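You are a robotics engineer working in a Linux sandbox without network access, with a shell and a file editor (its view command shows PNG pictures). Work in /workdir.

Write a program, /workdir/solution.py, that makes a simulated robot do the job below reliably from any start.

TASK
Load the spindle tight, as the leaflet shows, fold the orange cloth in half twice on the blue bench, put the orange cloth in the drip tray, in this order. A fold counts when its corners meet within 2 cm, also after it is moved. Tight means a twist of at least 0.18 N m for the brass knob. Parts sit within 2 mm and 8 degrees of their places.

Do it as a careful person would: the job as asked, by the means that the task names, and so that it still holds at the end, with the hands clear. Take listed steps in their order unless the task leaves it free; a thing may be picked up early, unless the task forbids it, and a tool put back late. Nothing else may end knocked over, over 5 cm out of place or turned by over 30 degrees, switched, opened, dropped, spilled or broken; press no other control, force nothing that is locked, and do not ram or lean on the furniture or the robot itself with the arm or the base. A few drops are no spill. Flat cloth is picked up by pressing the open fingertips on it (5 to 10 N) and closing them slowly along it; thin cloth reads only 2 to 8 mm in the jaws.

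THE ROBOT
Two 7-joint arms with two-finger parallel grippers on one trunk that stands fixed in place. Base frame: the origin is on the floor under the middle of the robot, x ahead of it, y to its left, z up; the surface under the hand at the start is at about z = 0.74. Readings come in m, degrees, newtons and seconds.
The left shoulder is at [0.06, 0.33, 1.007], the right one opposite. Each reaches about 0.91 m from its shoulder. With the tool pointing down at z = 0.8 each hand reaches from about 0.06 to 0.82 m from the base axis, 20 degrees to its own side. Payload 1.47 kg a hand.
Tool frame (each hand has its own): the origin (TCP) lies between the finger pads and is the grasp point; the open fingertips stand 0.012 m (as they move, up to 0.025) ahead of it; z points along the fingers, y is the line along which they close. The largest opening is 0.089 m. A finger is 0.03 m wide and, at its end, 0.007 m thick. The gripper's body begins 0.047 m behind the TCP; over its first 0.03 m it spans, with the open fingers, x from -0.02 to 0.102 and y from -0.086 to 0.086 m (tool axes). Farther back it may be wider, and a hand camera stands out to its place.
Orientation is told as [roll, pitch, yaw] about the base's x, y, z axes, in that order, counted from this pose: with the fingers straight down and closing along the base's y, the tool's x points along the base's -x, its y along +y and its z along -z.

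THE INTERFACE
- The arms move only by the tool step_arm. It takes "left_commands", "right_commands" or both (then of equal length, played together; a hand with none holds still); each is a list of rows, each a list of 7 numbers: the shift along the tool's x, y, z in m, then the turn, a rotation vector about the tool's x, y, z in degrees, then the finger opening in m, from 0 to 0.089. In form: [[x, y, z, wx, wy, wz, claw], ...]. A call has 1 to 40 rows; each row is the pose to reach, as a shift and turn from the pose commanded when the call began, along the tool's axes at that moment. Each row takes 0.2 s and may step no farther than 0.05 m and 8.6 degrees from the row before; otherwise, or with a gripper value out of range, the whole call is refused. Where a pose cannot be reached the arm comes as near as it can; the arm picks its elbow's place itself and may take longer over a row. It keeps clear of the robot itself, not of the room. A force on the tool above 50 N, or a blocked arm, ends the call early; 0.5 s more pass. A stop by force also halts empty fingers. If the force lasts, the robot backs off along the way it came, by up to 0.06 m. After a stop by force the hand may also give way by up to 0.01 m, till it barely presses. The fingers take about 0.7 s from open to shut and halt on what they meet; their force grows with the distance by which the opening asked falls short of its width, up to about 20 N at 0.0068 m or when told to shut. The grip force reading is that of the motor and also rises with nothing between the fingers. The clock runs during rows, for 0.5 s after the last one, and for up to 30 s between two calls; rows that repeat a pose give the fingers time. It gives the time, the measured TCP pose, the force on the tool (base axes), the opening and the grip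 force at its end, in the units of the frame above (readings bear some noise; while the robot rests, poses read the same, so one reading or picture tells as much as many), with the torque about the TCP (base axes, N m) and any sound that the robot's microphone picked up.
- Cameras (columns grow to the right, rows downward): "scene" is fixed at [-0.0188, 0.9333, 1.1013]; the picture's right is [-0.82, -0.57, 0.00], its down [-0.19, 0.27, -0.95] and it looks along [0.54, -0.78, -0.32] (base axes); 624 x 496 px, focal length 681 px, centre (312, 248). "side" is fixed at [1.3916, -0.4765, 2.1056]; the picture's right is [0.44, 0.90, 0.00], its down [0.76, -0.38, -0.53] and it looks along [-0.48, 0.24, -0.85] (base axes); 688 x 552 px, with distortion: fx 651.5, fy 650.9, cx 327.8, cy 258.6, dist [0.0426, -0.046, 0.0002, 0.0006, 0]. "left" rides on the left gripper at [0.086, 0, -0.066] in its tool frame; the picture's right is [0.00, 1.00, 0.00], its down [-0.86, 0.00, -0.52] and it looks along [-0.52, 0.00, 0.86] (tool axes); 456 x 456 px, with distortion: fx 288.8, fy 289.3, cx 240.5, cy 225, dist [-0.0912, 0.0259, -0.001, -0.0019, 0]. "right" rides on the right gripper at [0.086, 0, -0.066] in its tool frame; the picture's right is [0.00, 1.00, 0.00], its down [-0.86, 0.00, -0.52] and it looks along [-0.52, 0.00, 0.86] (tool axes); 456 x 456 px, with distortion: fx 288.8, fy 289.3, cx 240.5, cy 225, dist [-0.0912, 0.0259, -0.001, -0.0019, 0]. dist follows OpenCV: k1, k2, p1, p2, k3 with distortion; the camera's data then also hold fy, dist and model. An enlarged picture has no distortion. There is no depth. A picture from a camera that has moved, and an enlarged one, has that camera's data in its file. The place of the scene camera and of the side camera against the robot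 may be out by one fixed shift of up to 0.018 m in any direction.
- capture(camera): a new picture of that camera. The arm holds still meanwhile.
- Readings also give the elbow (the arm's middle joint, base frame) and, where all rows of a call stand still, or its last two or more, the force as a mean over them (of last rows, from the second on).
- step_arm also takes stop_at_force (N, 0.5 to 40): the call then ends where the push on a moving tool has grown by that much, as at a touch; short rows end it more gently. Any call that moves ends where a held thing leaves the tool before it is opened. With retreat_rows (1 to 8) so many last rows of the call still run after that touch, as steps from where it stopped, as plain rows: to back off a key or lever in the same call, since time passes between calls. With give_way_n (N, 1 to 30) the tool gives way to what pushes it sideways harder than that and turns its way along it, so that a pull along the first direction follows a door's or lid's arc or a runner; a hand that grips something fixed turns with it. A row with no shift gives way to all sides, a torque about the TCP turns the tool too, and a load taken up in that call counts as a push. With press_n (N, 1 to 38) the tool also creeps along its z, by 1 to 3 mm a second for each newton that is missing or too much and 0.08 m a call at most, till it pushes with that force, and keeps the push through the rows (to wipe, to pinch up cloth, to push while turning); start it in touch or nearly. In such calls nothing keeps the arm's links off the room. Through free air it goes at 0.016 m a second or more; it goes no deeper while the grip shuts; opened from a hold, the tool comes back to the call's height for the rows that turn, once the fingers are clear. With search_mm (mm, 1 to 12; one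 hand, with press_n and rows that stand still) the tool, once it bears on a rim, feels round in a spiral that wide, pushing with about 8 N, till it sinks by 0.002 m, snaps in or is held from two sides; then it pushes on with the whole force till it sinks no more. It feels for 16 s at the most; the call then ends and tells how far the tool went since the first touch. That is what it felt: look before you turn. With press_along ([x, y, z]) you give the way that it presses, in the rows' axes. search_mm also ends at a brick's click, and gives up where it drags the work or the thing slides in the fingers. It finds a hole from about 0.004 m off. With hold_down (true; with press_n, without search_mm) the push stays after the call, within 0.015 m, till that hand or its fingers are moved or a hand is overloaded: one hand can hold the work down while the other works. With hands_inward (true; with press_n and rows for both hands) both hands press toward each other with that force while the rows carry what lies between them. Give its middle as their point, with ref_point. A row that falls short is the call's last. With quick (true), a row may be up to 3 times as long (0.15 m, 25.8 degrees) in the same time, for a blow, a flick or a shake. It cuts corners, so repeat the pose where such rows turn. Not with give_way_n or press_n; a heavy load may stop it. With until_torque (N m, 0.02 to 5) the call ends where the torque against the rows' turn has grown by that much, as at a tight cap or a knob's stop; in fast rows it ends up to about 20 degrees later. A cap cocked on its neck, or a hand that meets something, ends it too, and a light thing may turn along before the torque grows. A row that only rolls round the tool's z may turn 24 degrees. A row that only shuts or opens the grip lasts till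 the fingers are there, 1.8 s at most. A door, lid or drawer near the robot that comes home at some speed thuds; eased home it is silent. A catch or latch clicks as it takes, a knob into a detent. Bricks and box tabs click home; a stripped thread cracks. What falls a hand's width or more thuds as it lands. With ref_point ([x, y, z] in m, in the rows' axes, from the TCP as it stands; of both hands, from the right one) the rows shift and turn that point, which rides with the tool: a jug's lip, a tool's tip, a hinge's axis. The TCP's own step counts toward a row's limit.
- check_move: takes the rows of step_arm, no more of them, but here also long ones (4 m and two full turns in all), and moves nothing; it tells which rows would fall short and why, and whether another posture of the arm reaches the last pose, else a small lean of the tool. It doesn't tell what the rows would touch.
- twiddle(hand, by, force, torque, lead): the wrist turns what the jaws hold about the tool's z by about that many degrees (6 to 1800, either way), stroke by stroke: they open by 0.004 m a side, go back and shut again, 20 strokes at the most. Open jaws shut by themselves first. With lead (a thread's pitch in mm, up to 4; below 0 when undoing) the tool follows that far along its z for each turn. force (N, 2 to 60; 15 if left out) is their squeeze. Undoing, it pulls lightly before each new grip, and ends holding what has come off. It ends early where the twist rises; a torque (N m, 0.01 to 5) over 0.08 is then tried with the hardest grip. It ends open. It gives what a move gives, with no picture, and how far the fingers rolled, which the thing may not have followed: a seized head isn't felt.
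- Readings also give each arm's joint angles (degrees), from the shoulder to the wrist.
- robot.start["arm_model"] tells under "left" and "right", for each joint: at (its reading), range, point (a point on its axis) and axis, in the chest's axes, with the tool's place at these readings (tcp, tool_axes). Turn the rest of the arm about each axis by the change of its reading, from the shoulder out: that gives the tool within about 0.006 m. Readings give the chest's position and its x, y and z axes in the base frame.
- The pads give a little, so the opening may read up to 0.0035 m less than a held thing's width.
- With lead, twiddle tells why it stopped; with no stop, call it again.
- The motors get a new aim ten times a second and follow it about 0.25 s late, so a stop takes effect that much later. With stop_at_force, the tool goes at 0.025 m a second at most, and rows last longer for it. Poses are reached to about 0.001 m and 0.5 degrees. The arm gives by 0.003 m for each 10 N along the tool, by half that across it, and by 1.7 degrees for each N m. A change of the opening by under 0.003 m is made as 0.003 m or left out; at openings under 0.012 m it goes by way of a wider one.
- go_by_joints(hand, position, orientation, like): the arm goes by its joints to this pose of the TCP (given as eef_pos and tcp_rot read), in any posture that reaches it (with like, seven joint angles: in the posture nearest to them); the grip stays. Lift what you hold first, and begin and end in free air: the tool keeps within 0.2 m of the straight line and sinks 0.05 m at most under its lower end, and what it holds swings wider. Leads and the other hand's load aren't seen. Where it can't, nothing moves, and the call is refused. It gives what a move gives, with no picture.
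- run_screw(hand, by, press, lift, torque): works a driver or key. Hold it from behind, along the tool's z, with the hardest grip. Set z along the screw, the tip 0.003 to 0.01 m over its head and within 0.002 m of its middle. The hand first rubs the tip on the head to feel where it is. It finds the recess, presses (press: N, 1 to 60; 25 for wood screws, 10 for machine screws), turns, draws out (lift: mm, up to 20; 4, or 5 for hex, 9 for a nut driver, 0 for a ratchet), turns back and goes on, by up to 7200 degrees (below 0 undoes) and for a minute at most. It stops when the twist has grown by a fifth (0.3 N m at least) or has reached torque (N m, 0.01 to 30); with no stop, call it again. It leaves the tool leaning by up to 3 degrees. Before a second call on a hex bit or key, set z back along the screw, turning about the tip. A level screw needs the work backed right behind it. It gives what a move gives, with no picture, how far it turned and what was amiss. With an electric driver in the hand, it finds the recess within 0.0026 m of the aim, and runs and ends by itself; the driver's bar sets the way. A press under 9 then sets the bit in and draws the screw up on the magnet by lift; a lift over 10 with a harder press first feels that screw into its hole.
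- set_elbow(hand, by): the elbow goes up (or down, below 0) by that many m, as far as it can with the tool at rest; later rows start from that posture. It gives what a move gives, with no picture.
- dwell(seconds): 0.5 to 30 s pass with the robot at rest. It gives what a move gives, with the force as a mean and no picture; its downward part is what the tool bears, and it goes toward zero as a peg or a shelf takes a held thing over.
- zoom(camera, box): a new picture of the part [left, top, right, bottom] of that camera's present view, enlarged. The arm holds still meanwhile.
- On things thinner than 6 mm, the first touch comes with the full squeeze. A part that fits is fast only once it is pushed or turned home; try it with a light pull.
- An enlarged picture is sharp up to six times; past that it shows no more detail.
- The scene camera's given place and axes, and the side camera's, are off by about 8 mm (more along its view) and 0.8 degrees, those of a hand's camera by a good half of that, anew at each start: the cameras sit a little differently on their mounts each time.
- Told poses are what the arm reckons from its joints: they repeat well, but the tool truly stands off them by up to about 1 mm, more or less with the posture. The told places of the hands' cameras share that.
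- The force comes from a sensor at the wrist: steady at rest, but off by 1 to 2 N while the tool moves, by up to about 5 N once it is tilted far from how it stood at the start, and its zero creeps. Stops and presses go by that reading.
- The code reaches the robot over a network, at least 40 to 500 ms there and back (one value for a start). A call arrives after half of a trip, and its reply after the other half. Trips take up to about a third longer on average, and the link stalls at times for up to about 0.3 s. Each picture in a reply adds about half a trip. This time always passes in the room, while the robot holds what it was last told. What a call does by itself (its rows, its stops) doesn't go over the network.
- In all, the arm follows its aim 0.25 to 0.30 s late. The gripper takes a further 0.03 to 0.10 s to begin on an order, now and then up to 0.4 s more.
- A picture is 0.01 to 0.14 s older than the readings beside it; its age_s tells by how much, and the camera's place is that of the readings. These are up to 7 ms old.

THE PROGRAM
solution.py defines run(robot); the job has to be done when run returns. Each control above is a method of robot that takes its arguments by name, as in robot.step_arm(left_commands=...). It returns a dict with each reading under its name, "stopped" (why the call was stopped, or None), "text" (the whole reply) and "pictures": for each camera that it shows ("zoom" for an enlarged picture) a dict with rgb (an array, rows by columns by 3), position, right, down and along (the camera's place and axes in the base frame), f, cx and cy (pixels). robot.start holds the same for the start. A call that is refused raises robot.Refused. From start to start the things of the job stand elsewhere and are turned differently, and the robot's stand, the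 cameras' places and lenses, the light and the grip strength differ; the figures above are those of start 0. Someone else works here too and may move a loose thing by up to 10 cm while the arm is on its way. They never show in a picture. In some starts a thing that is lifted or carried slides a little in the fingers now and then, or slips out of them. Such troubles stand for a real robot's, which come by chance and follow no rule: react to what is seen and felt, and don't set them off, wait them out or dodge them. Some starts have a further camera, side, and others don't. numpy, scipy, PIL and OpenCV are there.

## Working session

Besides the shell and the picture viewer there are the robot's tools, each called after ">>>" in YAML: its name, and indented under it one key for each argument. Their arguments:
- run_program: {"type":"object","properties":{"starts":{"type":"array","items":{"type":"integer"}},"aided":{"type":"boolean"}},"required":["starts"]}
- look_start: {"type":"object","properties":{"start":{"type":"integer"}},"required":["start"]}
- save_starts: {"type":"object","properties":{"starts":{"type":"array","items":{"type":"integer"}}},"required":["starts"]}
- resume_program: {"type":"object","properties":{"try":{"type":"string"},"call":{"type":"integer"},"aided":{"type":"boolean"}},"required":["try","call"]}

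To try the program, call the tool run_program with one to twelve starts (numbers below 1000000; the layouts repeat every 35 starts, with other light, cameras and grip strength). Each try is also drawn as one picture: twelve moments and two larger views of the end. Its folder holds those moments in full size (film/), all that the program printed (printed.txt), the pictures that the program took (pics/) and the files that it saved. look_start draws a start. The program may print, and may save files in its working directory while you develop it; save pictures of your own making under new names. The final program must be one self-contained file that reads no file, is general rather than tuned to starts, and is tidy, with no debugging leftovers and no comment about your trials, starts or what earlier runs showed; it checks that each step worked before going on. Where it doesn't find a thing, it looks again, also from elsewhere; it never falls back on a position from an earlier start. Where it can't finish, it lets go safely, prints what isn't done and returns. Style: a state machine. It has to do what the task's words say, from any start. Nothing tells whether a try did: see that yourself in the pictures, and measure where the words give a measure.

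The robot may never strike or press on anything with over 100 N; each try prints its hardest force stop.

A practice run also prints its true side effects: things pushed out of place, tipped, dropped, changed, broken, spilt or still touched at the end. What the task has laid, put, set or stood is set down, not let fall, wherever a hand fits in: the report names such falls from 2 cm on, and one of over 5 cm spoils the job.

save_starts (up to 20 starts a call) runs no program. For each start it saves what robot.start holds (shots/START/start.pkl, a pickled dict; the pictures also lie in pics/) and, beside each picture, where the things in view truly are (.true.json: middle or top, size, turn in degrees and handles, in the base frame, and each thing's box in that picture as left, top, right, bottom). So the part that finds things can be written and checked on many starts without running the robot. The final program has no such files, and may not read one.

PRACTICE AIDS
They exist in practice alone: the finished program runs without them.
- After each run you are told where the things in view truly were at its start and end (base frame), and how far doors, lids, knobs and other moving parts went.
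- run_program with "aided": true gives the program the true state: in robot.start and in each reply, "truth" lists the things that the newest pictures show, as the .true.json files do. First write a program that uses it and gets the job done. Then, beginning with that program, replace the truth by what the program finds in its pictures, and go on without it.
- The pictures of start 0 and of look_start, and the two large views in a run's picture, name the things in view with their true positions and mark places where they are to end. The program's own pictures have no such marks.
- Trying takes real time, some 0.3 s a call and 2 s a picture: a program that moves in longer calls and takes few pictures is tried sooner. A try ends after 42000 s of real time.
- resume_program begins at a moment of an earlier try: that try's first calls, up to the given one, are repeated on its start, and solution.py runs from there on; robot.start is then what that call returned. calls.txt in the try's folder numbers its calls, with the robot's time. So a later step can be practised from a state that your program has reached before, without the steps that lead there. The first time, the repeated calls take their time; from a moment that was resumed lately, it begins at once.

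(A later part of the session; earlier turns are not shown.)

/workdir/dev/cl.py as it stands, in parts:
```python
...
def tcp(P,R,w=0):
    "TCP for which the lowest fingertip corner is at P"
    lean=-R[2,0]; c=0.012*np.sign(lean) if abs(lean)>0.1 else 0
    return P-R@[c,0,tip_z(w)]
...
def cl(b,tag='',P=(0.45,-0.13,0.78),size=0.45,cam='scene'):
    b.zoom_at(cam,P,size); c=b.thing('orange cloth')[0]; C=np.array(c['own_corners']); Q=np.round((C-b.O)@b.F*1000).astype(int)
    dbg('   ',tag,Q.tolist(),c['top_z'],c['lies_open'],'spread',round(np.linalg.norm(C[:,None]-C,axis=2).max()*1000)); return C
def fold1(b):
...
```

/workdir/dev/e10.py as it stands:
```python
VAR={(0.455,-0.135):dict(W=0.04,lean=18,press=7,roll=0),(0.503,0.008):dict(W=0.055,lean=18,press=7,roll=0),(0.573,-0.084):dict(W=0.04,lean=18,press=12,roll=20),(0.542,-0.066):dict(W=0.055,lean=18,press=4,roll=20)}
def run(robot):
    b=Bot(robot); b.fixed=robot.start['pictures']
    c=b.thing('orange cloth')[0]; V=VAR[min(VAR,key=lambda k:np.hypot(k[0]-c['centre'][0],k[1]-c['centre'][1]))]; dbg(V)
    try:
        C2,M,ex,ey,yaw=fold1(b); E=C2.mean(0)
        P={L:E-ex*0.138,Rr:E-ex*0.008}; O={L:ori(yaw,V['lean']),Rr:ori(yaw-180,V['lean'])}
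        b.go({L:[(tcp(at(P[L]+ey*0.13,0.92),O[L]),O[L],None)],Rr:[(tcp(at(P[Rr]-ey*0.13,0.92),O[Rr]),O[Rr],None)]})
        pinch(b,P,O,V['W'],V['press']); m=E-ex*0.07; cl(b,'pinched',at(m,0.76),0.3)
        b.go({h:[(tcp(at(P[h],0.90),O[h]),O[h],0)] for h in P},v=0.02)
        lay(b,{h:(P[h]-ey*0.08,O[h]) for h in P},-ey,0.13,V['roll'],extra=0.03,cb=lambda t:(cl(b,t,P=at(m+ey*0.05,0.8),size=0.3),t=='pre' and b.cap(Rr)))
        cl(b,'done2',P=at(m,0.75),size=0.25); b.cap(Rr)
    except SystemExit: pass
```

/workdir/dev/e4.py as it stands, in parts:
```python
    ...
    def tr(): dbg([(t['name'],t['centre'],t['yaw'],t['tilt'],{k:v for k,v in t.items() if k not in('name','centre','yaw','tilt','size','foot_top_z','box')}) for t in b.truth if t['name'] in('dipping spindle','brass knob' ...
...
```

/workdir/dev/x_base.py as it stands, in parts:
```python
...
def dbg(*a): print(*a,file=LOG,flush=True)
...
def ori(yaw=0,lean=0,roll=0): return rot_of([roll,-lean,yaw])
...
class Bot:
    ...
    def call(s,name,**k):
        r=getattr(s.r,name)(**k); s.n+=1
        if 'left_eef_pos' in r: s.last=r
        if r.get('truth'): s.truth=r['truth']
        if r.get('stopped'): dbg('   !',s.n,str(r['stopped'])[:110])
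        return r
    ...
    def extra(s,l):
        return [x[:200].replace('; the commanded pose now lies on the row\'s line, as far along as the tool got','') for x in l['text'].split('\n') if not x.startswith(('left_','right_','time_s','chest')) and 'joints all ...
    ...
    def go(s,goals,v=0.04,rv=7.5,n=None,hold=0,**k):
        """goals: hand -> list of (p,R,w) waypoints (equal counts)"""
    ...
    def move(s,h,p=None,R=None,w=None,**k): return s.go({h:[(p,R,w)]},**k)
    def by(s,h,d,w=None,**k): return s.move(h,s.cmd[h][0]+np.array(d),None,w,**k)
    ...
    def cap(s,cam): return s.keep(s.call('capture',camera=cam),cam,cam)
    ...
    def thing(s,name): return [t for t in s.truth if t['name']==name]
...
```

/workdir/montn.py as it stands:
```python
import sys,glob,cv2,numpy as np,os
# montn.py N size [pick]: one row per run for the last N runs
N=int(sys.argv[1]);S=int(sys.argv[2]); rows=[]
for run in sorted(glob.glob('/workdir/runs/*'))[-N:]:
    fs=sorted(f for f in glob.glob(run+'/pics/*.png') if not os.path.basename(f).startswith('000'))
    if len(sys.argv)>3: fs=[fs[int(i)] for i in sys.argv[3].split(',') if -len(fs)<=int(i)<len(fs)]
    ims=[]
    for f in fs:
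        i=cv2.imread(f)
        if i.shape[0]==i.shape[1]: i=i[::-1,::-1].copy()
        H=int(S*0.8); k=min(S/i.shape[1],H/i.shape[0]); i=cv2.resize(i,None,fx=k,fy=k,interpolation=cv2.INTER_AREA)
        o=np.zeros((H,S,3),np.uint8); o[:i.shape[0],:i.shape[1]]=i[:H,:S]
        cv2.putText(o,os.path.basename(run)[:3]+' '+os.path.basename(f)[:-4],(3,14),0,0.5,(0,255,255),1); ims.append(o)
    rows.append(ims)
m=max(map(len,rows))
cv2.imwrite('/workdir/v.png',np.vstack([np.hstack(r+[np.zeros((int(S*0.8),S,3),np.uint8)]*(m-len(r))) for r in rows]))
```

```bash
cd /workdir; cat > dev/e11.py <<'E'
def run(robot):
    b=Bot(robot); J=lambda h,t:dbg(t,h,np.round(b.last[h+'_joint angles']).astype(int),b.last[h+'_elbow'],b.last['time_s'])
    for h,p,yaw,like in(('left',[0.42,0.3,1.08],90,[0,0,0,110,0,70,-90]),('right',[0.42,-0.3,1.08],-90,[0,0,0,110,0,70,-90])):
        J(h,'start'); r=b.call('go_by_joints',hand=h,position=p,orientation=[0,0,yaw],like=like); b.cmd[h]=(np.array(p),ori(yaw)); J(h,'joints'); dbg(b.extra(r))
    try:
        for p,yaw,lean in [([0.3,0.2,0.9],90,0),([0.55,0.1,0.9],150,0),([0.55,0.1,0.9],180,20),([0.25,0.1,0.9],90,20),([0.4,-0.1,0.9],0,20),([0.4,-0.2,0.85],0,20),([0.3,0.45,0.9],90,0),([0.42,0.3,1.08],90,0)]:
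            b.move('left',p,ori(yaw,lean)); J('left',(p,yaw,lean))
        for p,yaw,lean in [([0.3,-0.2,0.9],-90,0),([0.55,-0.1,0.9],-170,20),([0.55,0.05,0.9],-180,20),([0.4,-0.55,0.9],-90,0),([0.42,-0.3,1.08],-90,0)]:
            b.move('right',p,ori(yaw,lean)); J('right',(p,yaw,lean))
        r=b.call('set_elbow',hand='left',by=0.3); J('left','up'); dbg(b.extra(r))
        r=robot.check_move(left_commands=[[0,0.3,0,0,0,0,0.05],[0.9,0.3,0,0,0,0,0.05]]); dbg({k:v for k,v in r.items() if 'left_' not in k and 'right_' not in k})
    except SystemExit: pass
E
./mk e11
```

```text
(no output)
```

>>> run_program:
  starts: [5]

```text
start 5: the program ran to its end; ended at 44 s after 17 calls; force stops 0; side effects: none; picture: runs/015_start5/film.png
truly, at the start (base frame, m): dipping spindle middle [0.577, 0.259, 0.795], turned 7.0 degrees; white spacer middle [0.473, 0.278, 0.747], turned 150.0 degrees; large stator middle [0.429, 0.468, 0.75], turned 31.0 degrees; white spacer middle [0.363, 0.306, 0.747], turned -1.0 degrees; medium stator middle [0.432, 0.383, 0.748], turned 133.0 degrees; white spacer middle [0.358, 0.399, 0.747], turned -119.0 degrees; small stator middle [0.407, 0.241, 0.747], turned -174.0 degrees; brass knob middle [0.492, 0.223, 0.751], turned 26.0 degrees; orange cloth middle [0.503, 0.008, 0.741], its own corners [[0.334, 0.128, 0.741], [0.379, -0.157, 0.741], [0.673, -0.111, 0.741], [0.625, 0.168, 0.741]], 100% lying open; blue bench top [0.6, 0.05, 0.74], turned -90.0 degrees; drip tray top [0.492, -0.326, 0.744], turned -83.0 degrees; drip tray middle [0.492, -0.326, 0.75], turned -83.0 degrees; leaflet middle [0.758, 0.318, 0.873], turned -94.0 degrees
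truly, at the end (base frame, m): dipping spindle middle [0.577, 0.259, 0.795], turned 7.0 degrees; white spacer middle [0.473, 0.278, 0.747], turned 150.0 degrees; large stator middle [0.429, 0.468, 0.75], turned 31.0 degrees; white spacer middle [0.363, 0.306, 0.747], turned -1.0 degrees; medium stator middle [0.432, 0.383, 0.748], turned 133.0 degrees; white spacer middle [0.358, 0.399, 0.747], turned -119.0 degrees; small stator middle [0.407, 0.241, 0.747], turned -174.0 degrees; brass knob middle [0.492, 0.223, 0.751], turned 26.0 degrees; orange cloth middle [0.503, 0.008, 0.741], its own corners [[0.334, 0.128, 0.741], [0.379, -0.157, 0.741], [0.673, -0.111, 0.741], [0.625, 0.168, 0.741]], 100% lying open; blue bench top [0.6, 0.05, 0.74], turned -90.0 degrees; drip tray top [0.492, -0.326, 0.744], turned -83.0 degrees; drip tray middle [0.492, -0.326, 0.75], turned -83.0 degrees; leaflet middle [0.758, 0.318, 0.873], turned -94.0 degrees
```

```bash
cd /workdir; ./dbgs 1 1200
```

```text
## 015_start5
start left [-70 -34  46 116  24  90 150] [0.051, 0.192, 1.27] 0.0
joints left [  4 -23   1 121   0  82 -85] [-0.0052, 0.3341, 1.297] 5.4
[]
start right [  30    0    4  110    0   70 -146] [0.1051, -0.3012, 1.3001] 5.4
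joints right [  7 -23  -2 121  -1  82 -85] [-0.005, -0.3398, 1.2969] 7.5
[]
([0.3, 0.2, 0.9], 90, 0) left [ 16 -37  13 160   9  56 -68] [-0.073, 0.357, 1.272] 9.3
([0.55, 0.1, 0.9], 150, 0) left [  9  18  18 106  -6  57   0] [0.1942, 0.292, 1.27] 11.7
([0.55, 0.1, 0.9], 180, 20) left [12 33 14 82  1 84 24] [0.2551, 0.2761, 1.2249] 13.3
([0.25, 0.1, 0.9], 90, 20) left [ 26 -18  31 143  -3  68 -34] [0.007, 0.3261, 1.3001] 16.3
([0.4, -0.1, 0.9], 0, 20) left [ 25  15  33 116 -36  46 -99] [0.153, 0.2539, 1.2791] 19.5
([0.4, -0.2, 0.85], 0, 20) left [ 38  36  30  95 -45  52 -90] [0.2069, 0.1809, 1.2191] 21.4
([0.3, 0.45, 0.9], 90, 0) left [ -14  -38  -13  161   -9   57 -108] [-0.0788, 0.308, 1.269] 26.2
([0.42, 0.3, 1.08], 90, 0) left [ -1 -23   5 120   2  82 -87] [-0.005, 0.324, 1.2981] 28.9
([0.3, -0.2, 0.9], -90, 0) right [ 16 -37  13 160   9  56 -69] [-0.073, -0.355, 1.2719] 30.7
([0.55, -0.1, 0.9], -170, 20) right [12 35 16 79 -3 86 17] [0.2611, -0.274, 1.219] 33.5
([0.55, 0.05, 0.9], -180, 20) right [26 54 16 48 -1 96 38] [0.2917, -0.2, 1.1411] 35.6
([0.4, -0.55, 0.9], -90, 0) right [ -19   -7  -14  137   -2   51 -121] [0.0679, -0.3461, 1.304] 40.2
([0.42, -0.3, 1.08], -90, 0) right [ -8 -23  10 120   4  82 -89] [-0.005, -0.311, 1.2969] 43.1
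up left [ -1 -23   5 120   2  82 -87] [-0.0041, 0.3248, 1.2981] 44.0
['left hand out of reach, approached as far as the arm can: row 1']
{'stopped': None, 'text': 'left hand would fall short: row 2 (row 2: the arm would meet the other arm; short by 0.426 m and 0.0 degrees; no clear posture reaches the last pose from here)', 'left hand would fall short': 'row 2 (row 2: the arm would meet the other arm; short by 0.426 m and 0.0 degrees; no clear posture reaches the last pose from here)', 'pictures': {}}
```

```bash
cd /workdir; cat >> dev/cl.py <<'E'
def home(b):
    for h,p,yaw in((L,[0.40,0.25,1.05],90),(Rr,[0.40,-0.25,1.05],-90)):
        b.call('go_by_joints',hand=h,position=p,orientation=[0,0,yaw],like=[10,-23,0,120,0,80,-80]); b.cmd[h]=(np.array(p),ori(yaw))
E
python3 - <<'E'
s=open('/workdir/dev/e10.py').read().split('\n')
s[0]="VAR={(0.455,-0.135):dict(W=0.04,lean=18,press=7,roll=0),(0.503,0.008):dict(W=0.04,lean=18,press=4,roll=0),(0.573,-0.084):dict(W=0.04,lean=18,press=7,roll=25),(0.542,-0.066):dict(W=0.046,lean=18,press=7,roll=25)}"
open('/workdir/dev/e10.py','w').write('\n'.join(s).replace("C2,M,ex","home(b); C2,M,ex"))
E
./mk cl e10
```

```text
(no output)
```

>>> run_program:
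  starts: [0,5,2,7]
  aided: true

```text
start 0: the program ran to its end; ended at 73 s after 28 calls; force stops 0; side effects: none; picture: runs/016_start0/film.png
truly, at the start (base frame, m): dipping spindle middle [0.558, 0.13, 0.795], turned -176.0 degrees; white spacer middle [0.641, 0.12, 0.747], turned -160.0 degrees; large stator middle [0.415, 0.253, 0.75], turned 59.0 degrees; white spacer middle [0.626, 0.206, 0.747], turned 55.0 degrees; medium stator middle [0.47, 0.134, 0.748], turned 82.0 degrees; white spacer middle [0.566, 0.404, 0.747], turned -103.0 degrees; small stator middle [0.426, 0.331, 0.747], turned -12.0 degrees; brass knob middle [0.355, 0.401, 0.751], turned -77.0 degrees; orange cloth middle [0.455, -0.135, 0.741], its own corners [[0.314, 0.017, 0.741], [0.299, -0.271, 0.741], [0.596, -0.287, 0.741], [0.608, -0.003, 0.741]], 100% lying open; blue bench top [0.6, -0.1, 0.74], turned -90.0 degrees; drip tray top [0.495, -0.453, 0.744], turned -82.0 degrees; leaflet middle [0.816, 0.261, 0.873], turned -89.0 degrees; drip tray middle [0.495, -0.453, 0.75], turned -82.0 degrees
truly, at the end (base frame, m): dipping spindle middle [0.558, 0.13, 0.795], turned -176.0 degrees; white spacer middle [0.641, 0.12, 0.747], turned -160.0 degrees; large stator middle [0.415, 0.253, 0.75], turned 59.0 degrees; white spacer middle [0.626, 0.206, 0.747], turned 55.0 degrees; medium stator middle [0.47, 0.134, 0.748], turned 82.0 degrees; white spacer middle [0.566, 0.404, 0.747], turned -103.0 degrees; small stator middle [0.426, 0.331, 0.747], turned -12.0 degrees; brass knob middle [0.355, 0.401, 0.751], turned -77.0 degrees; orange cloth middle [0.47, -0.186, 0.745], its own corners [[0.547, -0.111, 0.741], [0.544, -0.139, 0.743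], [0.544, -0.142, 0.741], [0.544, -0.116, 0.744]], 26% lying open; blue bench top [0.6, -0.1, 0.74], turned -90.0 degrees; drip tray top [0.495, -0.453, 0.744], turned -82.0 degrees; drip tray middle [0.495, -0.453, 0.75], turned -82.0 degrees

start 5: the program ran to its end; ended at 90 s after 28 calls; force stops 0; side effects: none; picture: runs/016_start5/film.png
truly, at the start (base frame, m): dipping spindle middle [0.577, 0.259, 0.795], turned 7.0 degrees; white spacer middle [0.473, 0.278, 0.747], turned 150.0 degrees; large stator middle [0.429, 0.468, 0.75], turned 31.0 degrees; white spacer middle [0.363, 0.306, 0.747], turned -1.0 degrees; medium stator middle [0.432, 0.383, 0.748], turned 133.0 degrees; white spacer middle [0.358, 0.399, 0.747], turned -119.0 degrees; small stator middle [0.407, 0.241, 0.747], turned -174.0 degrees; brass knob middle [0.492, 0.223, 0.751], turned 26.0 degrees; orange cloth middle [0.503, 0.008, 0.741], its own corners [[0.334, 0.128, 0.741], [0.379, -0.157, 0.741], [0.673, -0.111, 0.741], [0.625, 0.168, 0.741]], 100% lying open; blue bench top [0.6, 0.05, 0.74], turned -90.0 degrees; drip tray top [0.492, -0.326, 0.744], turned -83.0 degrees; drip tray middle [0.492, -0.326, 0.75], turned -83.0 degrees; leaflet middle [0.758, 0.318, 0.873], turned -94.0 degrees
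truly, at the end (base frame, m): dipping spindle middle [0.577, 0.259, 0.795], turned 7.0 degrees; white spacer middle [0.473, 0.278, 0.747], turned 150.0 degrees; large stator middle [0.429, 0.468, 0.75], turned 31.0 degrees; white spacer middle [0.363, 0.306, 0.747], turned -1.0 degrees; medium stator middle [0.432, 0.383, 0.748], turned 133.0 degrees; white spacer middle [0.358, 0.399, 0.747], turned -119.0 degrees; small stator middle [0.407, 0.241, 0.747], turned -174.0 degrees; brass knob middle [0.492, 0.223, 0.751], turned 26.0 degrees; orange cloth middle [0.487, -0.031, 0.744], its own corners [[0.555, 0.048, 0.745], [0.55, 0.04, 0.742], [0.554, 0.031, 0.741], [0.551, 0.039, 0.746]], 26% lying open; blue bench top [0.6, 0.05, 0.74], turned -90.0 degrees; drip tray top [0.492, -0.326, 0.744], turned -83.0 degrees; drip tray middle [0.492, -0.326, 0.75], turned -83.0 degrees

start 2: the program ran to its end; ended at 66 s after 28 calls; force stops 0; side effects: none; picture: runs/016_start2/film.png
truly, at the start (base frame, m): dipping spindle middle [0.548, 0.15, 0.795], turned 102.0 degrees; white spacer middle [0.549, 0.277, 0.747], turned -178.0 degrees; large stator middle [0.662, 0.201, 0.75], turned -27.0 degrees; white spacer middle [0.702, 0.383, 0.747], turned 164.0 degrees; medium stator middle [0.458, 0.221, 0.748], turned -178.0 degrees; white spacer middle [0.545, 0.374, 0.747], turned 70.0 degrees; small stator middle [0.347, 0.154, 0.747], turned 149.0 degrees; brass knob middle [0.451, 0.156, 0.751], turned 81.0 degrees; orange cloth middle [0.573, -0.084, 0.741], its own corners [[0.421, 0.057, 0.741], [0.428, -0.232, 0.741], [0.725, -0.225, 0.741], [0.716, 0.059, 0.741]], 100% lying open; blue bench top [0.65, -0.05, 0.74],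 turned -90.0 degrees; drip tray top [0.621, -0.349, 0.744], turned -91.0 degrees; leaflet middle [0.862, 0.226, 0.873], turned -92.0 degrees; drip tray middle [0.621, -0.349, 0.75], turned -91.0 degrees
truly, at the end (base frame, m): dipping spindle middle [0.548, 0.15, 0.795], turned 102.0 degrees; white spacer middle [0.549, 0.277, 0.747], turned -178.0 degrees; large stator middle [0.662, 0.201, 0.75], turned -27.0 degrees; white spacer middle [0.702, 0.383, 0.747], turned 164.0 degrees; medium stator middle [0.458, 0.221, 0.748], turned -178.0 degrees; white spacer middle [0.545, 0.374, 0.747], turned 70.0 degrees; small stator middle [0.347, 0.154, 0.747], turned 149.0 degrees; brass knob middle [0.451, 0.156, 0.751], turned 81.0 degrees; orange cloth middle [0.511, -0.13, 0.744], its own corners [[0.592, -0.067, 0.743], [0.592, -0.071, 0.741], [0.594, -0.095, 0.741], [0.59, -0.076, 0.745]], 26% lying open; blue bench top [0.65, -0.05, 0.74], turned -90.0 degrees; drip tray top [0.621, -0.349, 0.744], turned -91.0 degrees; drip tray middle [0.621, -0.349, 0.75], turned -91.0 degrees

start 7: the program ran to its end; ended at 74 s after 28 calls; force stops 0; side effects: none; picture: runs/016_start7/film.png
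truly, at the start (base frame, m): dipping spindle middle [0.499, 0.163, 0.795], turned -7.0 degrees; white spacer middle [0.421, 0.426, 0.747], turned -90.0 degrees; large stator middle [0.613, 0.157, 0.75], turned -47.0 degrees; white spacer middle [0.367, 0.436, 0.747], turned -107.0 degrees; medium stator middle [0.432, 0.353, 0.748], turned 52.0 degrees; white spacer middle [0.553, 0.239, 0.747], turned -25.0 degrees; small stator middle [0.504, 0.276, 0.747], turned -84.0 degrees; brass knob middle [0.339, 0.141, 0.751], turned -92.0 degrees; orange cloth middle [0.542, -0.066, 0.741], its own corners [[0.383, 0.067, 0.741], [0.404, -0.221, 0.741], [0.701, -0.199, 0.741], [0.677, 0.083, 0.741]], 100% lying open; blue bench top [0.65, -0.05, 0.74], turned -90.0 degrees; drip tray top [0.496, -0.378, 0.744], turned -91.0 degrees; drip tray middle [0.496, -0.378, 0.75], turned -91.0 degrees; leaflet middle [0.818, 0.284, 0.873], turned -86.0 degrees
truly, at the end (base frame, m): dipping spindle middle [0.499, 0.163, 0.795], turned -7.0 degrees; white spacer middle [0.421, 0.426, 0.747], turned -90.0 degrees; large stator middle [0.613, 0.157, 0.75], turned -47.0 degrees; white spacer middle [0.367, 0.436, 0.747], turned -107.0 degrees; medium stator middle [0.432, 0.353, 0.748], turned 52.0 degrees; white spacer middle [0.553, 0.239, 0.747], turned -25.0 degrees; small stator middle [0.504, 0.276, 0.747], turned -84.0 degrees; brass knob middle [0.339, 0.141, 0.751], turned -92.0 degrees; orange cloth middle [0.478, -0.098, 0.747], its own corners [[0.541, -0.013, 0.741], [0.539, -0.032, 0.741], [0.556, -0.053, 0.741], [0.549, -0.033, 0.745]], 26% lying open; blue bench top [0.65, -0.05, 0.74], turned -90.0 degrees; drip tray top [0.496, -0.378, 0.744], turned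 -91.0 degrees; drip tray middle [0.496, -0.378, 0.75], turned -91.0 degrees
```

```bash
cd /workdir; ./dbgs 4 400; python3 montn.py 4 280 1,2,3,4,5,6
```

```text
## 016_start0
{'W': 0.04, 'lean': 18, 'press': 7, 'roll': 0}
pinch [(0.0024, 11.6), (0.0029, 13.9)]
    done [[81, 150, 1], [84, -148, 1], [85, -148, 3], [82, 143, 3]] 0.747 0.52 spread 298
pinch [(0.0041, 2.6), (0.0072, 8.0)]
    pinched [[84, 131, 1], [90, -131, 1], [91, -131, 3], [84, 125, 3]] 0.762 0.46 spread 262
    pre [[88, 112, 11], [83, 104, 16], [85, 94, 16], [88, 123, 22]] 0.9 0.08 spread 29
    laid [[88, 54, 1], [86, 26, 3], [87, 22, 1], [85, 48, 3]] 0.762 0.26 spread 32
    done2 [[91, 31, 1], [90, 2, 3], [90, -1, 1], [88, 25, 4]] 0.769 0.26 spread 31
## 016_start2
{'W': 0.04, 'lean': 18, 'press': 7, 'roll': 25}
pinch [(0.0026, 27.8), (0.0026, 23.0)]
    done [[-15, 155, 1], [-3, -142, 1], [-2, -142, 3], [-14, 149, 3]] 0.746 0.52 spread 298
pinch [(0.0061, 9.7), (0.0048, 8.9)]
    pinched [[-11, 138, 1], [1, -124, 1], [3, -123, 2], [-13, 133, 3]] 0.76 0.46 spread 262
    pre [[-6, 99, 9], [-7, 91, 9], [-4, 78, 18], [-4, 117, 26]] 0.9 0.08 spread 40
    laid [[-2, 58, 3], [-1, 54, 1], [3, 32, 1], [-3, 49, 5]] 0.764 0.25 spread 27
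    done2 [[20, 18, 3], [20, 14, 1], [21, -10, 1], [18, 9, 5]] 0.77 0.26 spread 28
## 016_start5
{'W': 0.04, 'lean': 18, 'press': 4, 'roll': 0}
pinch [(0.0023, 24.1), (0.0027, 5.5)]
    done [[34, 150, 1], [34, -149, 1], [36, -149, 3], [36, 142, 3]] 0.749 0.52 spread 298
pinch [(0.0046, 3.6), (0.003, 28.2)]
    pinched [[36, 134, 1], [35, -132, 1], [42, -124, 2], [36, 127, 3]] 0.761 0.46 spread 266
    pre [[43, 111, 17], [38, 90, 17], [39, 84, 20], [40, 117, 26]] 0.904 0.08 spread 34
    laid [[44, 52, 5], [40, 46, 2], [44, 36, 1], [40, 47, 6]] 0.766 0.25 spread 17
    done2 [[58, 33, 5], [52, 26, 2], [54, 16, 1], [52, 25, 6]] 0.757 0.26 spread 17
## 016_start7
{'W': 0.046, 'lean': 18, 'press': 7, 'roll': 25}
pinch [(0.0027, 3.6), (0.003, 2.6)]
    done [[-7, 153, 1], [0, -145, 1], [1, -145, 3], [-7, 147, 3]] 0.748 0.52 spread 298
pinch [(0.0042, 9.0), (0.0034, 24.0)]
    pinched [[3, 130, 1], [10, -122, 1], [16, -114, 2], [1, 124, 3]] 0.761 0.45 spread 252
    pre [[3, 113, 12], [3, 108, 18], [15, 100, 30], [2, 114, 22]] 0.901 0.07 spread 25
    laid [[3, 54, 1], [0, 36, 1], [16, 15, 1], [1, 48, 3]] 0.765 0.26 spread 42
    done2 [[3, 54, 1], [0, 36, 1], [16, 14, 1], [10, 34, 5]] 0.767 0.26 spread 43
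```

View /workdir/v.png

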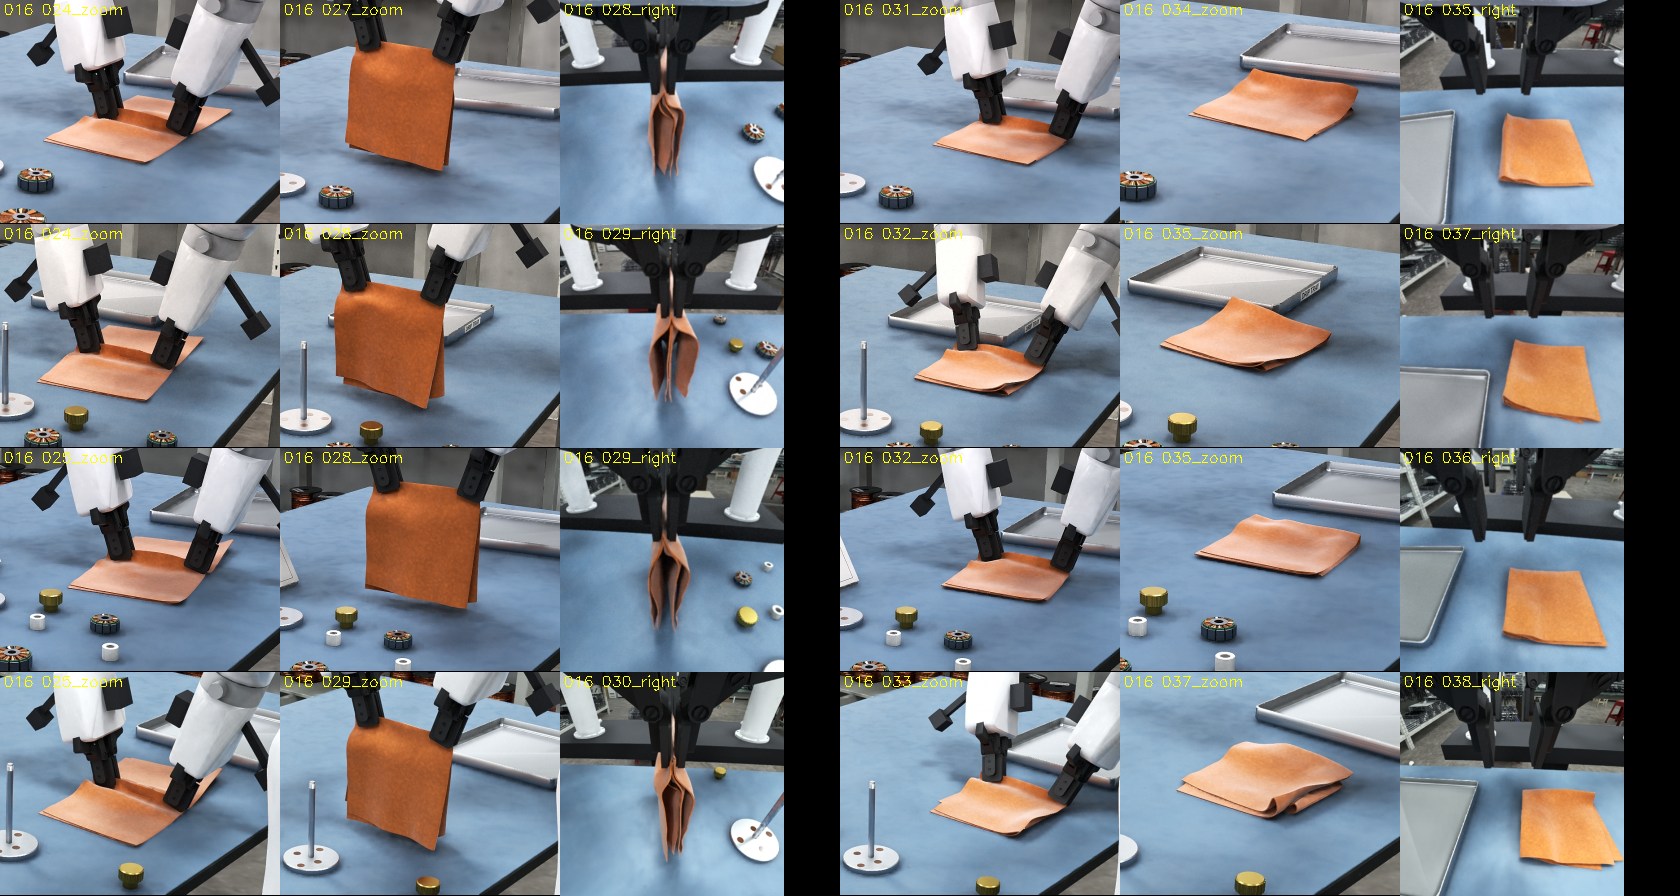

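```bash
cd /workdir; cat >> dev/cl.py <<'E'
def pinch2(b,P,O,W,press,shift,n=12):
    b.go({h:[(tcp(at(P[h],0.90),O[h],W),O[h],W)] for h in P}); b.go({h:[(tcp(at(P[h],0.752),O[h],W),O[h],W)] for h in P})
    b.go({h:[(None,None,W)] for h in P},hold=6,press_n=press)
    if b.go({h:[(b.cmd[h][0]+shift,None,0.0)] for h in P},n=n,hold=2,press_n=press)['stopped']: b.go({h:[(None,None,0.0)] for h in P},hold=2)
    dbg('pinch',[(b.last[h+'_gripper_width'],b.last[h+'_grip_force']) for h in P])
def path(b,ends,d,pts,w=0,floor=0.74,**kw):
    k=np.cross(Z,d); tr={h:[] for h in ends}
    for h,(e,R) in ends.items():
        for s,z,r in pts:
            Q=Rot.from_rotvec(k*np.radians(r)).as_matrix()@R; tr[h].append((tcp(at(e+d*s,floor+z),Q),Q,w))
    return b.go(tr,**kw)
E
cat > dev/e12.py <<'E'
VAR={(0.455,-0.135):dict(W=0.04,sh=0.02,h1=0.08,s2=0.03,h2=0.025,roll=25),(0.503,0.008):dict(W=0.04,sh=0.02,h1=0.06,s2=0.02,h2=0.025,roll=0),(0.573,-0.084):dict(W=0.04,sh=0.0,h1=0.08,s2=0.04,h2=0.03,roll=25),(0.542,-0.066):dict(W=0.037,sh=0.018,h1=0.06,s2=0.02,h2=0.03,roll=25)}
def run(robot):
    b=Bot(robot); b.fixed=robot.start['pictures']
    c=b.thing('orange cloth')[0]; V=VAR[min(VAR,key=lambda k:np.hypot(k[0]-c['centre'][0],k[1]-c['centre'][1]))]; dbg(V)
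    try:
        home(b); C2,M,ex,ey,yaw=fold1(b); E=C2.mean(0)+ey*0.002
        P={L:E-ex*0.138,Rr:E-ex*0.010}; O={L:ori(yaw,18),Rr:ori(yaw-180,18)}
        b.go({L:[(tcp(at(P[L]+ey*0.13,0.92),O[L]),O[L],None)],Rr:[(tcp(at(P[Rr]-ey*0.13,0.92),O[Rr]),O[Rr],None)]})
        pinch2(b,P,O,V['W'],6,-ey*V['sh']); m=E-ex*0.07; cl(b,'pinched',at(m,0.76),0.3)
        en={h:(P[h],O[h]) for h in P}; d=-ey
        path(b,en,d,[(V['sh'],0.03,0),(0,0.16,0),(-0.09,0.16,0)],v=0.02,hold=3); cl(b,'hang',at(m+ey*0.09,0.8),0.3); b.cap(Rr)
        path(b,en,d,[(-0.06,0.13,0),(0.0,V['h1'],V['roll']),(0.03,V['h1'],V['roll'])],v=0.012); cl(b,'high',at(m,0.78),0.25)
        path(b,en,d,[(0.03+V['s2'],V['h2'],V['roll'])],v=0.012); cl(b,'low',at(m,0.76),0.25)
        path(b,en,d,[(0.03+V['s2'],V['h2'],V['roll'])],w=0.022,hold=1)
        path(b,en,d,[(0.06+V['s2'],V['h2']+0.01,V['roll']),(0.07+V['s2'],0.15,0)],w=0.022,v=0.015)
        cl(b,'done2',P=at(m,0.75),size=0.25); b.cap(Rr)
    except SystemExit: pass
E
./mk cl e12
```

```text
(no output)
```

>>> run_program:
  starts: [0,5,2,7]
  aided: true

```text
start 0: the program ran to its end; ended at 59 s after 29 calls; force stops 0; side effects: none; picture: runs/017_start0/film.png
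truly, at the start (base frame, m): dipping spindle middle [0.558, 0.13, 0.795], turned -176.0 degrees; white spacer middle [0.641, 0.12, 0.747], turned -160.0 degrees; large stator middle [0.415, 0.253, 0.75], turned 59.0 degrees; white spacer middle [0.626, 0.206, 0.747], turned 55.0 degrees; medium stator middle [0.47, 0.134, 0.748], turned 82.0 degrees; white spacer middle [0.566, 0.404, 0.747], turned -103.0 degrees; small stator middle [0.426, 0.331, 0.747], turned -12.0 degrees; brass knob middle [0.355, 0.401, 0.751], turned -77.0 degrees; orange cloth middle [0.455, -0.135, 0.741], its own corners [[0.314, 0.017, 0.741], [0.299, -0.271, 0.741], [0.596, -0.287, 0.741], [0.608, -0.003, 0.741]], 100% lying open; blue bench top [0.6, -0.1, 0.74], turned -90.0 degrees; drip tray top [0.495, -0.453, 0.744], turned -82.0 degrees; leaflet middle [0.816, 0.261, 0.873], turned -89.0 degrees; drip tray middle [0.495, -0.453, 0.75], turned -82.0 degrees
truly, at the end (base frame, m): dipping spindle middle [0.558, 0.13, 0.795], turned -176.0 degrees; white spacer middle [0.641, 0.12, 0.747], turned -160.0 degrees; large stator middle [0.415, 0.253, 0.75], turned 59.0 degrees; white spacer middle [0.626, 0.206, 0.747], turned 55.0 degrees; medium stator middle [0.47, 0.134, 0.748], turned 82.0 degrees; white spacer middle [0.566, 0.404, 0.747], turned -103.0 degrees; small stator middle [0.426, 0.331, 0.747], turned -12.0 degrees; brass knob middle [0.355, 0.401, 0.751], turned -77.0 degrees; orange cloth middle [0.471, -0.143, 0.744], its own corners [[0.549, -0.077, 0.742], [0.545, -0.081, 0.741], [0.549, -0.096, 0.741], [0.547, -0.081, 0.745]], 27% lying open; blue bench top [0.6, -0.1, 0.74], turned -90.0 degrees; drip tray top [0.495, -0.453, 0.744], turned -82.0 degrees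; drip tray middle [0.495, -0.453, 0.75], turned -82.0 degrees

start 5: the program ran to its end; ended at 63 s after 29 calls; force stops 0; side effects: none; picture: runs/017_start5/film.png
truly, at the start (base frame, m): dipping spindle middle [0.577, 0.259, 0.795], turned 7.0 degrees; white spacer middle [0.473, 0.278, 0.747], turned 150.0 degrees; large stator middle [0.429, 0.468, 0.75], turned 31.0 degrees; white spacer middle [0.363, 0.306, 0.747], turned -1.0 degrees; medium stator middle [0.432, 0.383, 0.748], turned 133.0 degrees; white spacer middle [0.358, 0.399, 0.747], turned -119.0 degrees; small stator middle [0.407, 0.241, 0.747], turned -174.0 degrees; brass knob middle [0.492, 0.223, 0.751], turned 26.0 degrees; orange cloth middle [0.503, 0.008, 0.741], its own corners [[0.334, 0.128, 0.741], [0.379, -0.157, 0.741], [0.673, -0.111, 0.741], [0.625, 0.168, 0.741]], 100% lying open; blue bench top [0.6, 0.05, 0.74], turned -90.0 degrees; drip tray top [0.492, -0.326, 0.744], turned -83.0 degrees; drip tray middle [0.492, -0.326, 0.75], turned -83.0 degrees; leaflet middle [0.758, 0.318, 0.873], turned -94.0 degrees
truly, at the end (base frame, m): dipping spindle middle [0.577, 0.259, 0.795], turned 7.0 degrees; white spacer middle [0.473, 0.278, 0.747], turned 150.0 degrees; large stator middle [0.429, 0.468, 0.75], turned 31.0 degrees; white spacer middle [0.363, 0.306, 0.747], turned -1.0 degrees; medium stator middle [0.432, 0.383, 0.748], turned 133.0 degrees; white spacer middle [0.358, 0.399, 0.747], turned -119.0 degrees; small stator middle [0.407, 0.241, 0.747], turned -174.0 degrees; brass knob middle [0.492, 0.223, 0.751], turned 26.0 degrees; orange cloth middle [0.453, 0.011, 0.751], its own corners [[0.491, 0.116, 0.741], [0.448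, 0.024, 0.741], [0.521, 0.063, 0.742], [0.523, 0.089, 0.742]], 29% lying open; blue bench top [0.6, 0.05, 0.74], turned -90.0 degrees; drip tray top [0.492, -0.326, 0.744], turned -83.0 degrees; drip tray middle [0.492, -0.326, 0.75], turned -83.0 degrees

start 2: the program ran to its end; ended at 62 s after 29 calls; force stops 0; side effects: none; picture: runs/017_start2/film.png
truly, at the start (base frame, m): dipping spindle middle [0.548, 0.15, 0.795], turned 102.0 degrees; white spacer middle [0.549, 0.277, 0.747], turned -178.0 degrees; large stator middle [0.662, 0.201, 0.75], turned -27.0 degrees; white spacer middle [0.702, 0.383, 0.747], turned 164.0 degrees; medium stator middle [0.458, 0.221, 0.748], turned -178.0 degrees; white spacer middle [0.545, 0.374, 0.747], turned 70.0 degrees; small stator middle [0.347, 0.154, 0.747], turned 149.0 degrees; brass knob middle [0.451, 0.156, 0.751], turned 81.0 degrees; orange cloth middle [0.573, -0.084, 0.741], its own corners [[0.421, 0.057, 0.741], [0.428, -0.232, 0.741], [0.725, -0.225, 0.741], [0.716, 0.059, 0.741]], 100% lying open; blue bench top [0.65, -0.05, 0.74], turned -90.0 degrees; drip tray top [0.621, -0.349, 0.744], turned -91.0 degrees; leaflet middle [0.862, 0.226, 0.873], turned -92.0 degrees; drip tray middle [0.621, -0.349, 0.75], turned -91.0 degrees
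truly, at the end (base frame, m): dipping spindle middle [0.548, 0.15, 0.795], turned 102.0 degrees; white spacer middle [0.549, 0.277, 0.747], turned -178.0 degrees; large stator middle [0.662, 0.201, 0.75], turned -27.0 degrees; white spacer middle [0.702, 0.383, 0.747], turned 164.0 degrees; medium stator middle [0.458, 0.221, 0.748], turned -178.0 degrees; white spacer middle [0.545, 0.374, 0.747], turned 70.0 degrees; small stator middle [0.347, 0.154, 0.747], turned 149.0 degrees; brass knob middle [0.451, 0.156, 0.751], turned 81.0 degrees; orange cloth middle [0.474, -0.075, 0.748], its own corners [[0.511, -0.001, 0.741], [0.444, -0.05, 0.741], [0.568, -0.03, 0.741], [0.563, -0.023, 0.742]], 29% lying open; blue bench top [0.65, -0.05, 0.74], turned -90.0 degrees; drip tray top [0.621, -0.349, 0.744], turned -91.0 degrees; drip tray middle [0.621, -0.349, 0.75], turned -91.0 degrees

start 7: the program ran to its end; ended at 73 s after 29 calls; force stops 0; side effects: none; picture: runs/017_start7/film.png
truly, at the start (base frame, m): dipping spindle middle [0.499, 0.163, 0.795], turned -7.0 degrees; white spacer middle [0.421, 0.426, 0.747], turned -90.0 degrees; large stator middle [0.613, 0.157, 0.75], turned -47.0 degrees; white spacer middle [0.367, 0.436, 0.747], turned -107.0 degrees; medium stator middle [0.432, 0.353, 0.748], turned 52.0 degrees; white spacer middle [0.553, 0.239, 0.747], turned -25.0 degrees; small stator middle [0.504, 0.276, 0.747], turned -84.0 degrees; brass knob middle [0.339, 0.141, 0.751], turned -92.0 degrees; orange cloth middle [0.542, -0.066, 0.741], its own corners [[0.383, 0.067, 0.741], [0.404, -0.221, 0.741], [0.701, -0.199, 0.741], [0.677, 0.083, 0.741]], 100% lying open; blue bench top [0.65, -0.05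, 0.74], turned -90.0 degrees; drip tray top [0.496, -0.378, 0.744], turned -91.0 degrees; drip tray middle [0.496, -0.378, 0.75], turned -91.0 degrees; leaflet middle [0.818, 0.284, 0.873], turned -86.0 degrees
truly, at the end (base frame, m): dipping spindle middle [0.499, 0.163, 0.795], turned -7.0 degrees; white spacer middle [0.421, 0.426, 0.747], turned -90.0 degrees; large stator middle [0.613, 0.157, 0.75], turned -47.0 degrees; white spacer middle [0.367, 0.436, 0.747], turned -107.0 degrees; medium stator middle [0.432, 0.353, 0.748], turned 52.0 degrees; white spacer middle [0.553, 0.239, 0.747], turned -25.0 degrees; small stator middle [0.504, 0.276, 0.747], turned -84.0 degrees; brass knob middle [0.339, 0.141, 0.751], turned -92.0 degrees; orange cloth middle [0.466, -0.07, 0.744], its own corners [[0.529, 0.007, 0.745], [0.529, 0.005, 0.743], [0.532, -0.005, 0.741], [0.527, 0.005, 0.746]], 26% lying open; blue bench top [0.65, -0.05, 0.74], turned -90.0 degrees; drip tray top [0.496, -0.378, 0.744], turned -91.0 degrees; drip tray middle [0.496, -0.378, 0.75], turned -91.0 degrees
```

```bash
cd /workdir; ./dbgs 4 400 | grep -v "    done "; python3 montn.py 4 280 3,4,5,6,7
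```

```text
## 017_start0
{'W': 0.04, 'sh': 0.02, 'h1': 0.08, 's2': 0.03, 'h2': 0.025, 'roll': 25}
pinch [(0.0036, 2.6), (0.0024, 20.0)]
pinch [(0.006, 7.0), (0.0036, 17.1)]
    pinched [[78, 120, 1], [92, -143, 1], [93, -143, 3], [78, 113, 3]] 0.761 0.46 spread 263
    hang [[85, 98, 20], [84, 90, 19], [85, 70, 26], [87, 100, 31]] 0.912 0.06 spread 31
    high [[90, 63, 2], [87, 59, 1], [92, 45, 1], [89, 59, 5]] 0.83 0.19 spread 18
    low [[91, 65, 2], [87, 60, 1], [92, 46, 1], [89, 61, 5]] 0.774 0.24 spread 19
    done2 [[91, 65, 2], [87, 60, 1], [92, 46, 1], [89, 61, 5]] 0.765 0.27 spread 19
## 017_start2
{'W': 0.04, 'sh': 0.0, 'h1': 0.08, 's2': 0.04, 'h2': 0.03, 'roll': 25}
pinch [(0.0026, 27.8), (0.0026, 23.0)]
pinch [(0.0029, 19.8), (0.0026, 17.7)]
    pinched [[-25, 153, 1], [2, -121, 1], [6, -116, 2], [-18, 138, 3]] 0.758 0.47 spread 275
    hang [[-66, 84, 1], [-127, 45, 1], [-5, 82, 25], [-14, 105, 28]] 0.909 0.11 spread 131
    high [[-60, 84, 1], [-128, 40, 1], [-4, 57, 1], [-10, 74, 1]] 0.827 0.24 spread 125
    low [[-60, 85, 1], [-128, 37, 1], [-4, 55, 1], [-10, 61, 2]] 0.778 0.28 spread 126
    done2 [[-60, 85, 1], [-128, 37, 1], [-4, 55, 1], [-9, 62, 2]] 0.769 0.29 spread 126
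## 017_start5
{'W': 0.04, 'sh': 0.02, 'h1': 0.06, 's2': 0.02, 'h2': 0.025, 'roll': 0}
pinch [(0.0023, 27.6), (0.0023, 28.5)]
pinch [(0.0034, 23.9), (0.0023, 24.3)]
    pinched [[12, 138, 1], [37, -146, 1], [40, -145, 2], [29, 112, 3]] 0.764 0.47 spread 285
    hang [[1, 126, 1], [-44, 39, 1], [23, 82, 22], [28, 98, 29]] 0.914 0.11 spread 98
    high [[4, 119, 2], [-52, 26, 1], [25, 54, 1], [35, 84, 1]] 0.814 0.24 spread 108
    low [[4, 109, 1], [-52, 25, 1], [25, 53, 2], [32, 77, 2]] 0.779 0.27 spread 101
    done2 [[4, 110, 1], [-52, 25, 1], [26, 53, 2], [32, 78, 2]] 0.775 0.29 spread 102
## 017_start7
{'W': 0.037, 'sh': 0.018, 'h1': 0.06, 's2': 0.02, 'h2': 0.03, 'roll': 25}
pinch [(0.0027, 3.6), (0.003, 2.6)]
pinch [(0.003, 24.2), (0.0053, 23.6)]
    pinched [[-11, 123, 1], [-3, -142, 1], [-2, -141, 3], [-11, 117, 3]] 0.758 0.46 spread 265
    hang [[-8, 101, 20], [-7, 91, 19], [-6, 89, 24], [-7, 107, 29]] 0.911 0.06 spread 19
    high [[-7, 76, 4], [-8, 73, 3], [-5, 63, 1], [-8, 77, 6]] 0.809 0.2 spread 15
    low [[-7, 76, 4], [-8, 73, 3], [-5, 63, 1], [-8, 76, 6]] 0.779 0.24 spread 14
    done2 [[-7, 75, 5], [-8, 73, 3], [-5, 63, 1], [-10, 73, 6]] 0.76 0.26 spread 13
```

View /workdir/v.png

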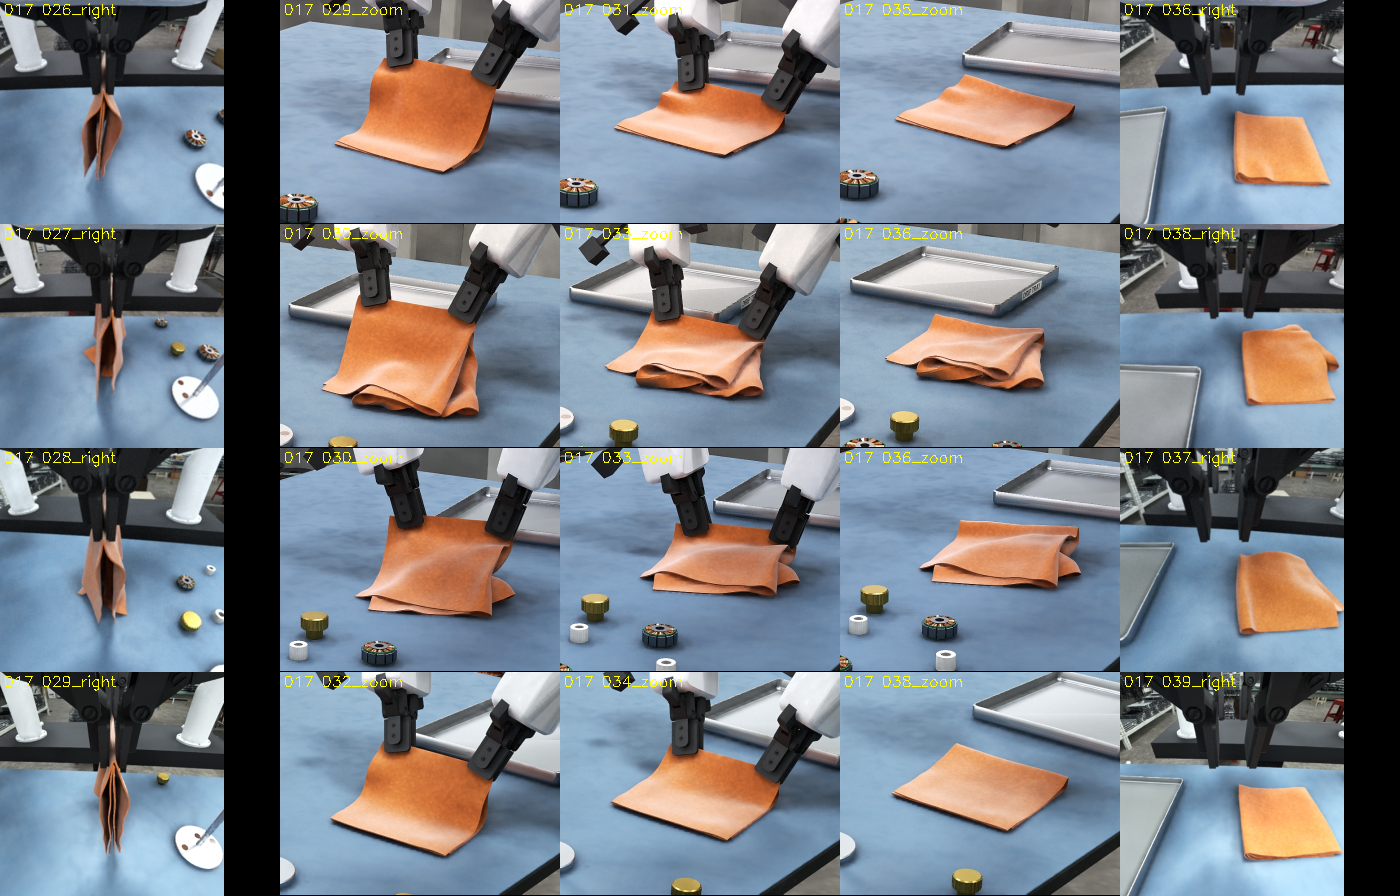

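```bash
cd /workdir; cat > dev/e13.py <<'E'
def close(b,hs,press,n=12,shift=np.zeros(3)):
    b.go({h:[(None,None,None)] for h in hs},hold=6,press_n=press)
    b.go({h:[(b.cmd[h][0]+shift,None,0.0)] for h in hs},n=n,hold=1,press_n=press)
def run(robot):
    b=Bot(robot); b.fixed=robot.start['pictures']; W=0.038
    try:
        home(b); C2,M,ex,ey,yaw=fold1(b); k0=int(M[0]*1000)
        for k in range(4):
            mode,inset=[('sim',0.010),('seq',0.010),('lift',0.010),('seq',0.018)][(k+k0)%4]; dbg(mode,inset)
            E=C2.mean(0)+ey*0.002
            P={L:E-ex*0.138,Rr:E-ex*inset}; O={L:ori(yaw,18),Rr:ori(yaw-180,18)}
            b.go({L:[(tcp(at(P[L]+ey*0.13,0.9),O[L]),O[L],W)],Rr:[(tcp(at(P[Rr]-ey*0.13,0.9),O[Rr]),O[Rr],W)]})
            b.go({h:[(tcp(at(P[h],0.87),O[h],W),O[h],W)] for h in P})
            b.go({h:[(tcp(at(P[h],0.75 if h==L or mode=='sim' else 0.78),O[h],W),O[h],W)] for h in P})
            if mode=='sim': close(b,[L,Rr],6)
            else:
                close(b,[L],6); b.by(L,[0,0,0.015 if mode=='lift' else 0.002],v=0.005); cl(b,'seed',at(E-ex*0.07,0.76),0.3); b.cap(Rr)
                b.move(Rr,tcp(at(P[Rr],0.75),O[Rr],W),v=0.01); close(b,[Rr],6)
            b.go({h:[(b.cmd[h][0]+Z*0.01,None,0)] for h in P},hold=3); dbg('   w',[(b.last[h+'_gripper_width'],b.last[h+'_grip_force']) for h in P])
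            cl(b,'pinched',at(E-ex*0.07,0.76),0.3)
            b.go({h:[(None,None,0.02)] for h in P}); b.go({h:[(b.cmd[h][0]+Z*0.12,None,None)] for h in P})
            S={L:E-ex*0.07+ey*0.105,Rr:E-ex*0.07-ey*0.105}; O={L:ori(yaw+90),Rr:ori(yaw-90)}
            b.go({L:[(b.cmd[L][0]+ey*0.14,None,None)],Rr:[(b.cmd[Rr][0]-ey*0.14,None,None)]})
            b.go({h:[(at(S[h]+(S[h]-E+ex*0.07)*0.4,0.9),O[h],0.085),(at(S[h],0.80),O[h],0.085),(at(S[h],0.76),O[h],0.085)] for h in S})
            b.go({h:[(None,None,None)] for h in S},hold=5,press_n=4)
            b.go({L:[(b.cmd[L][0]+ey*0.025,None,None)],Rr:[(b.cmd[Rr][0]-ey*0.025,None,None)]},v=0.004,press_n=4)
            b.go({h:[(b.cmd[h][0]+Z*0.14,None,None)] for h in S}); C2=cl(b,'smoothed',at(E-ex*0.07,0.76),0.35)
    except SystemExit: pass
E
./mk cl e13
```

```text
(no output)
```

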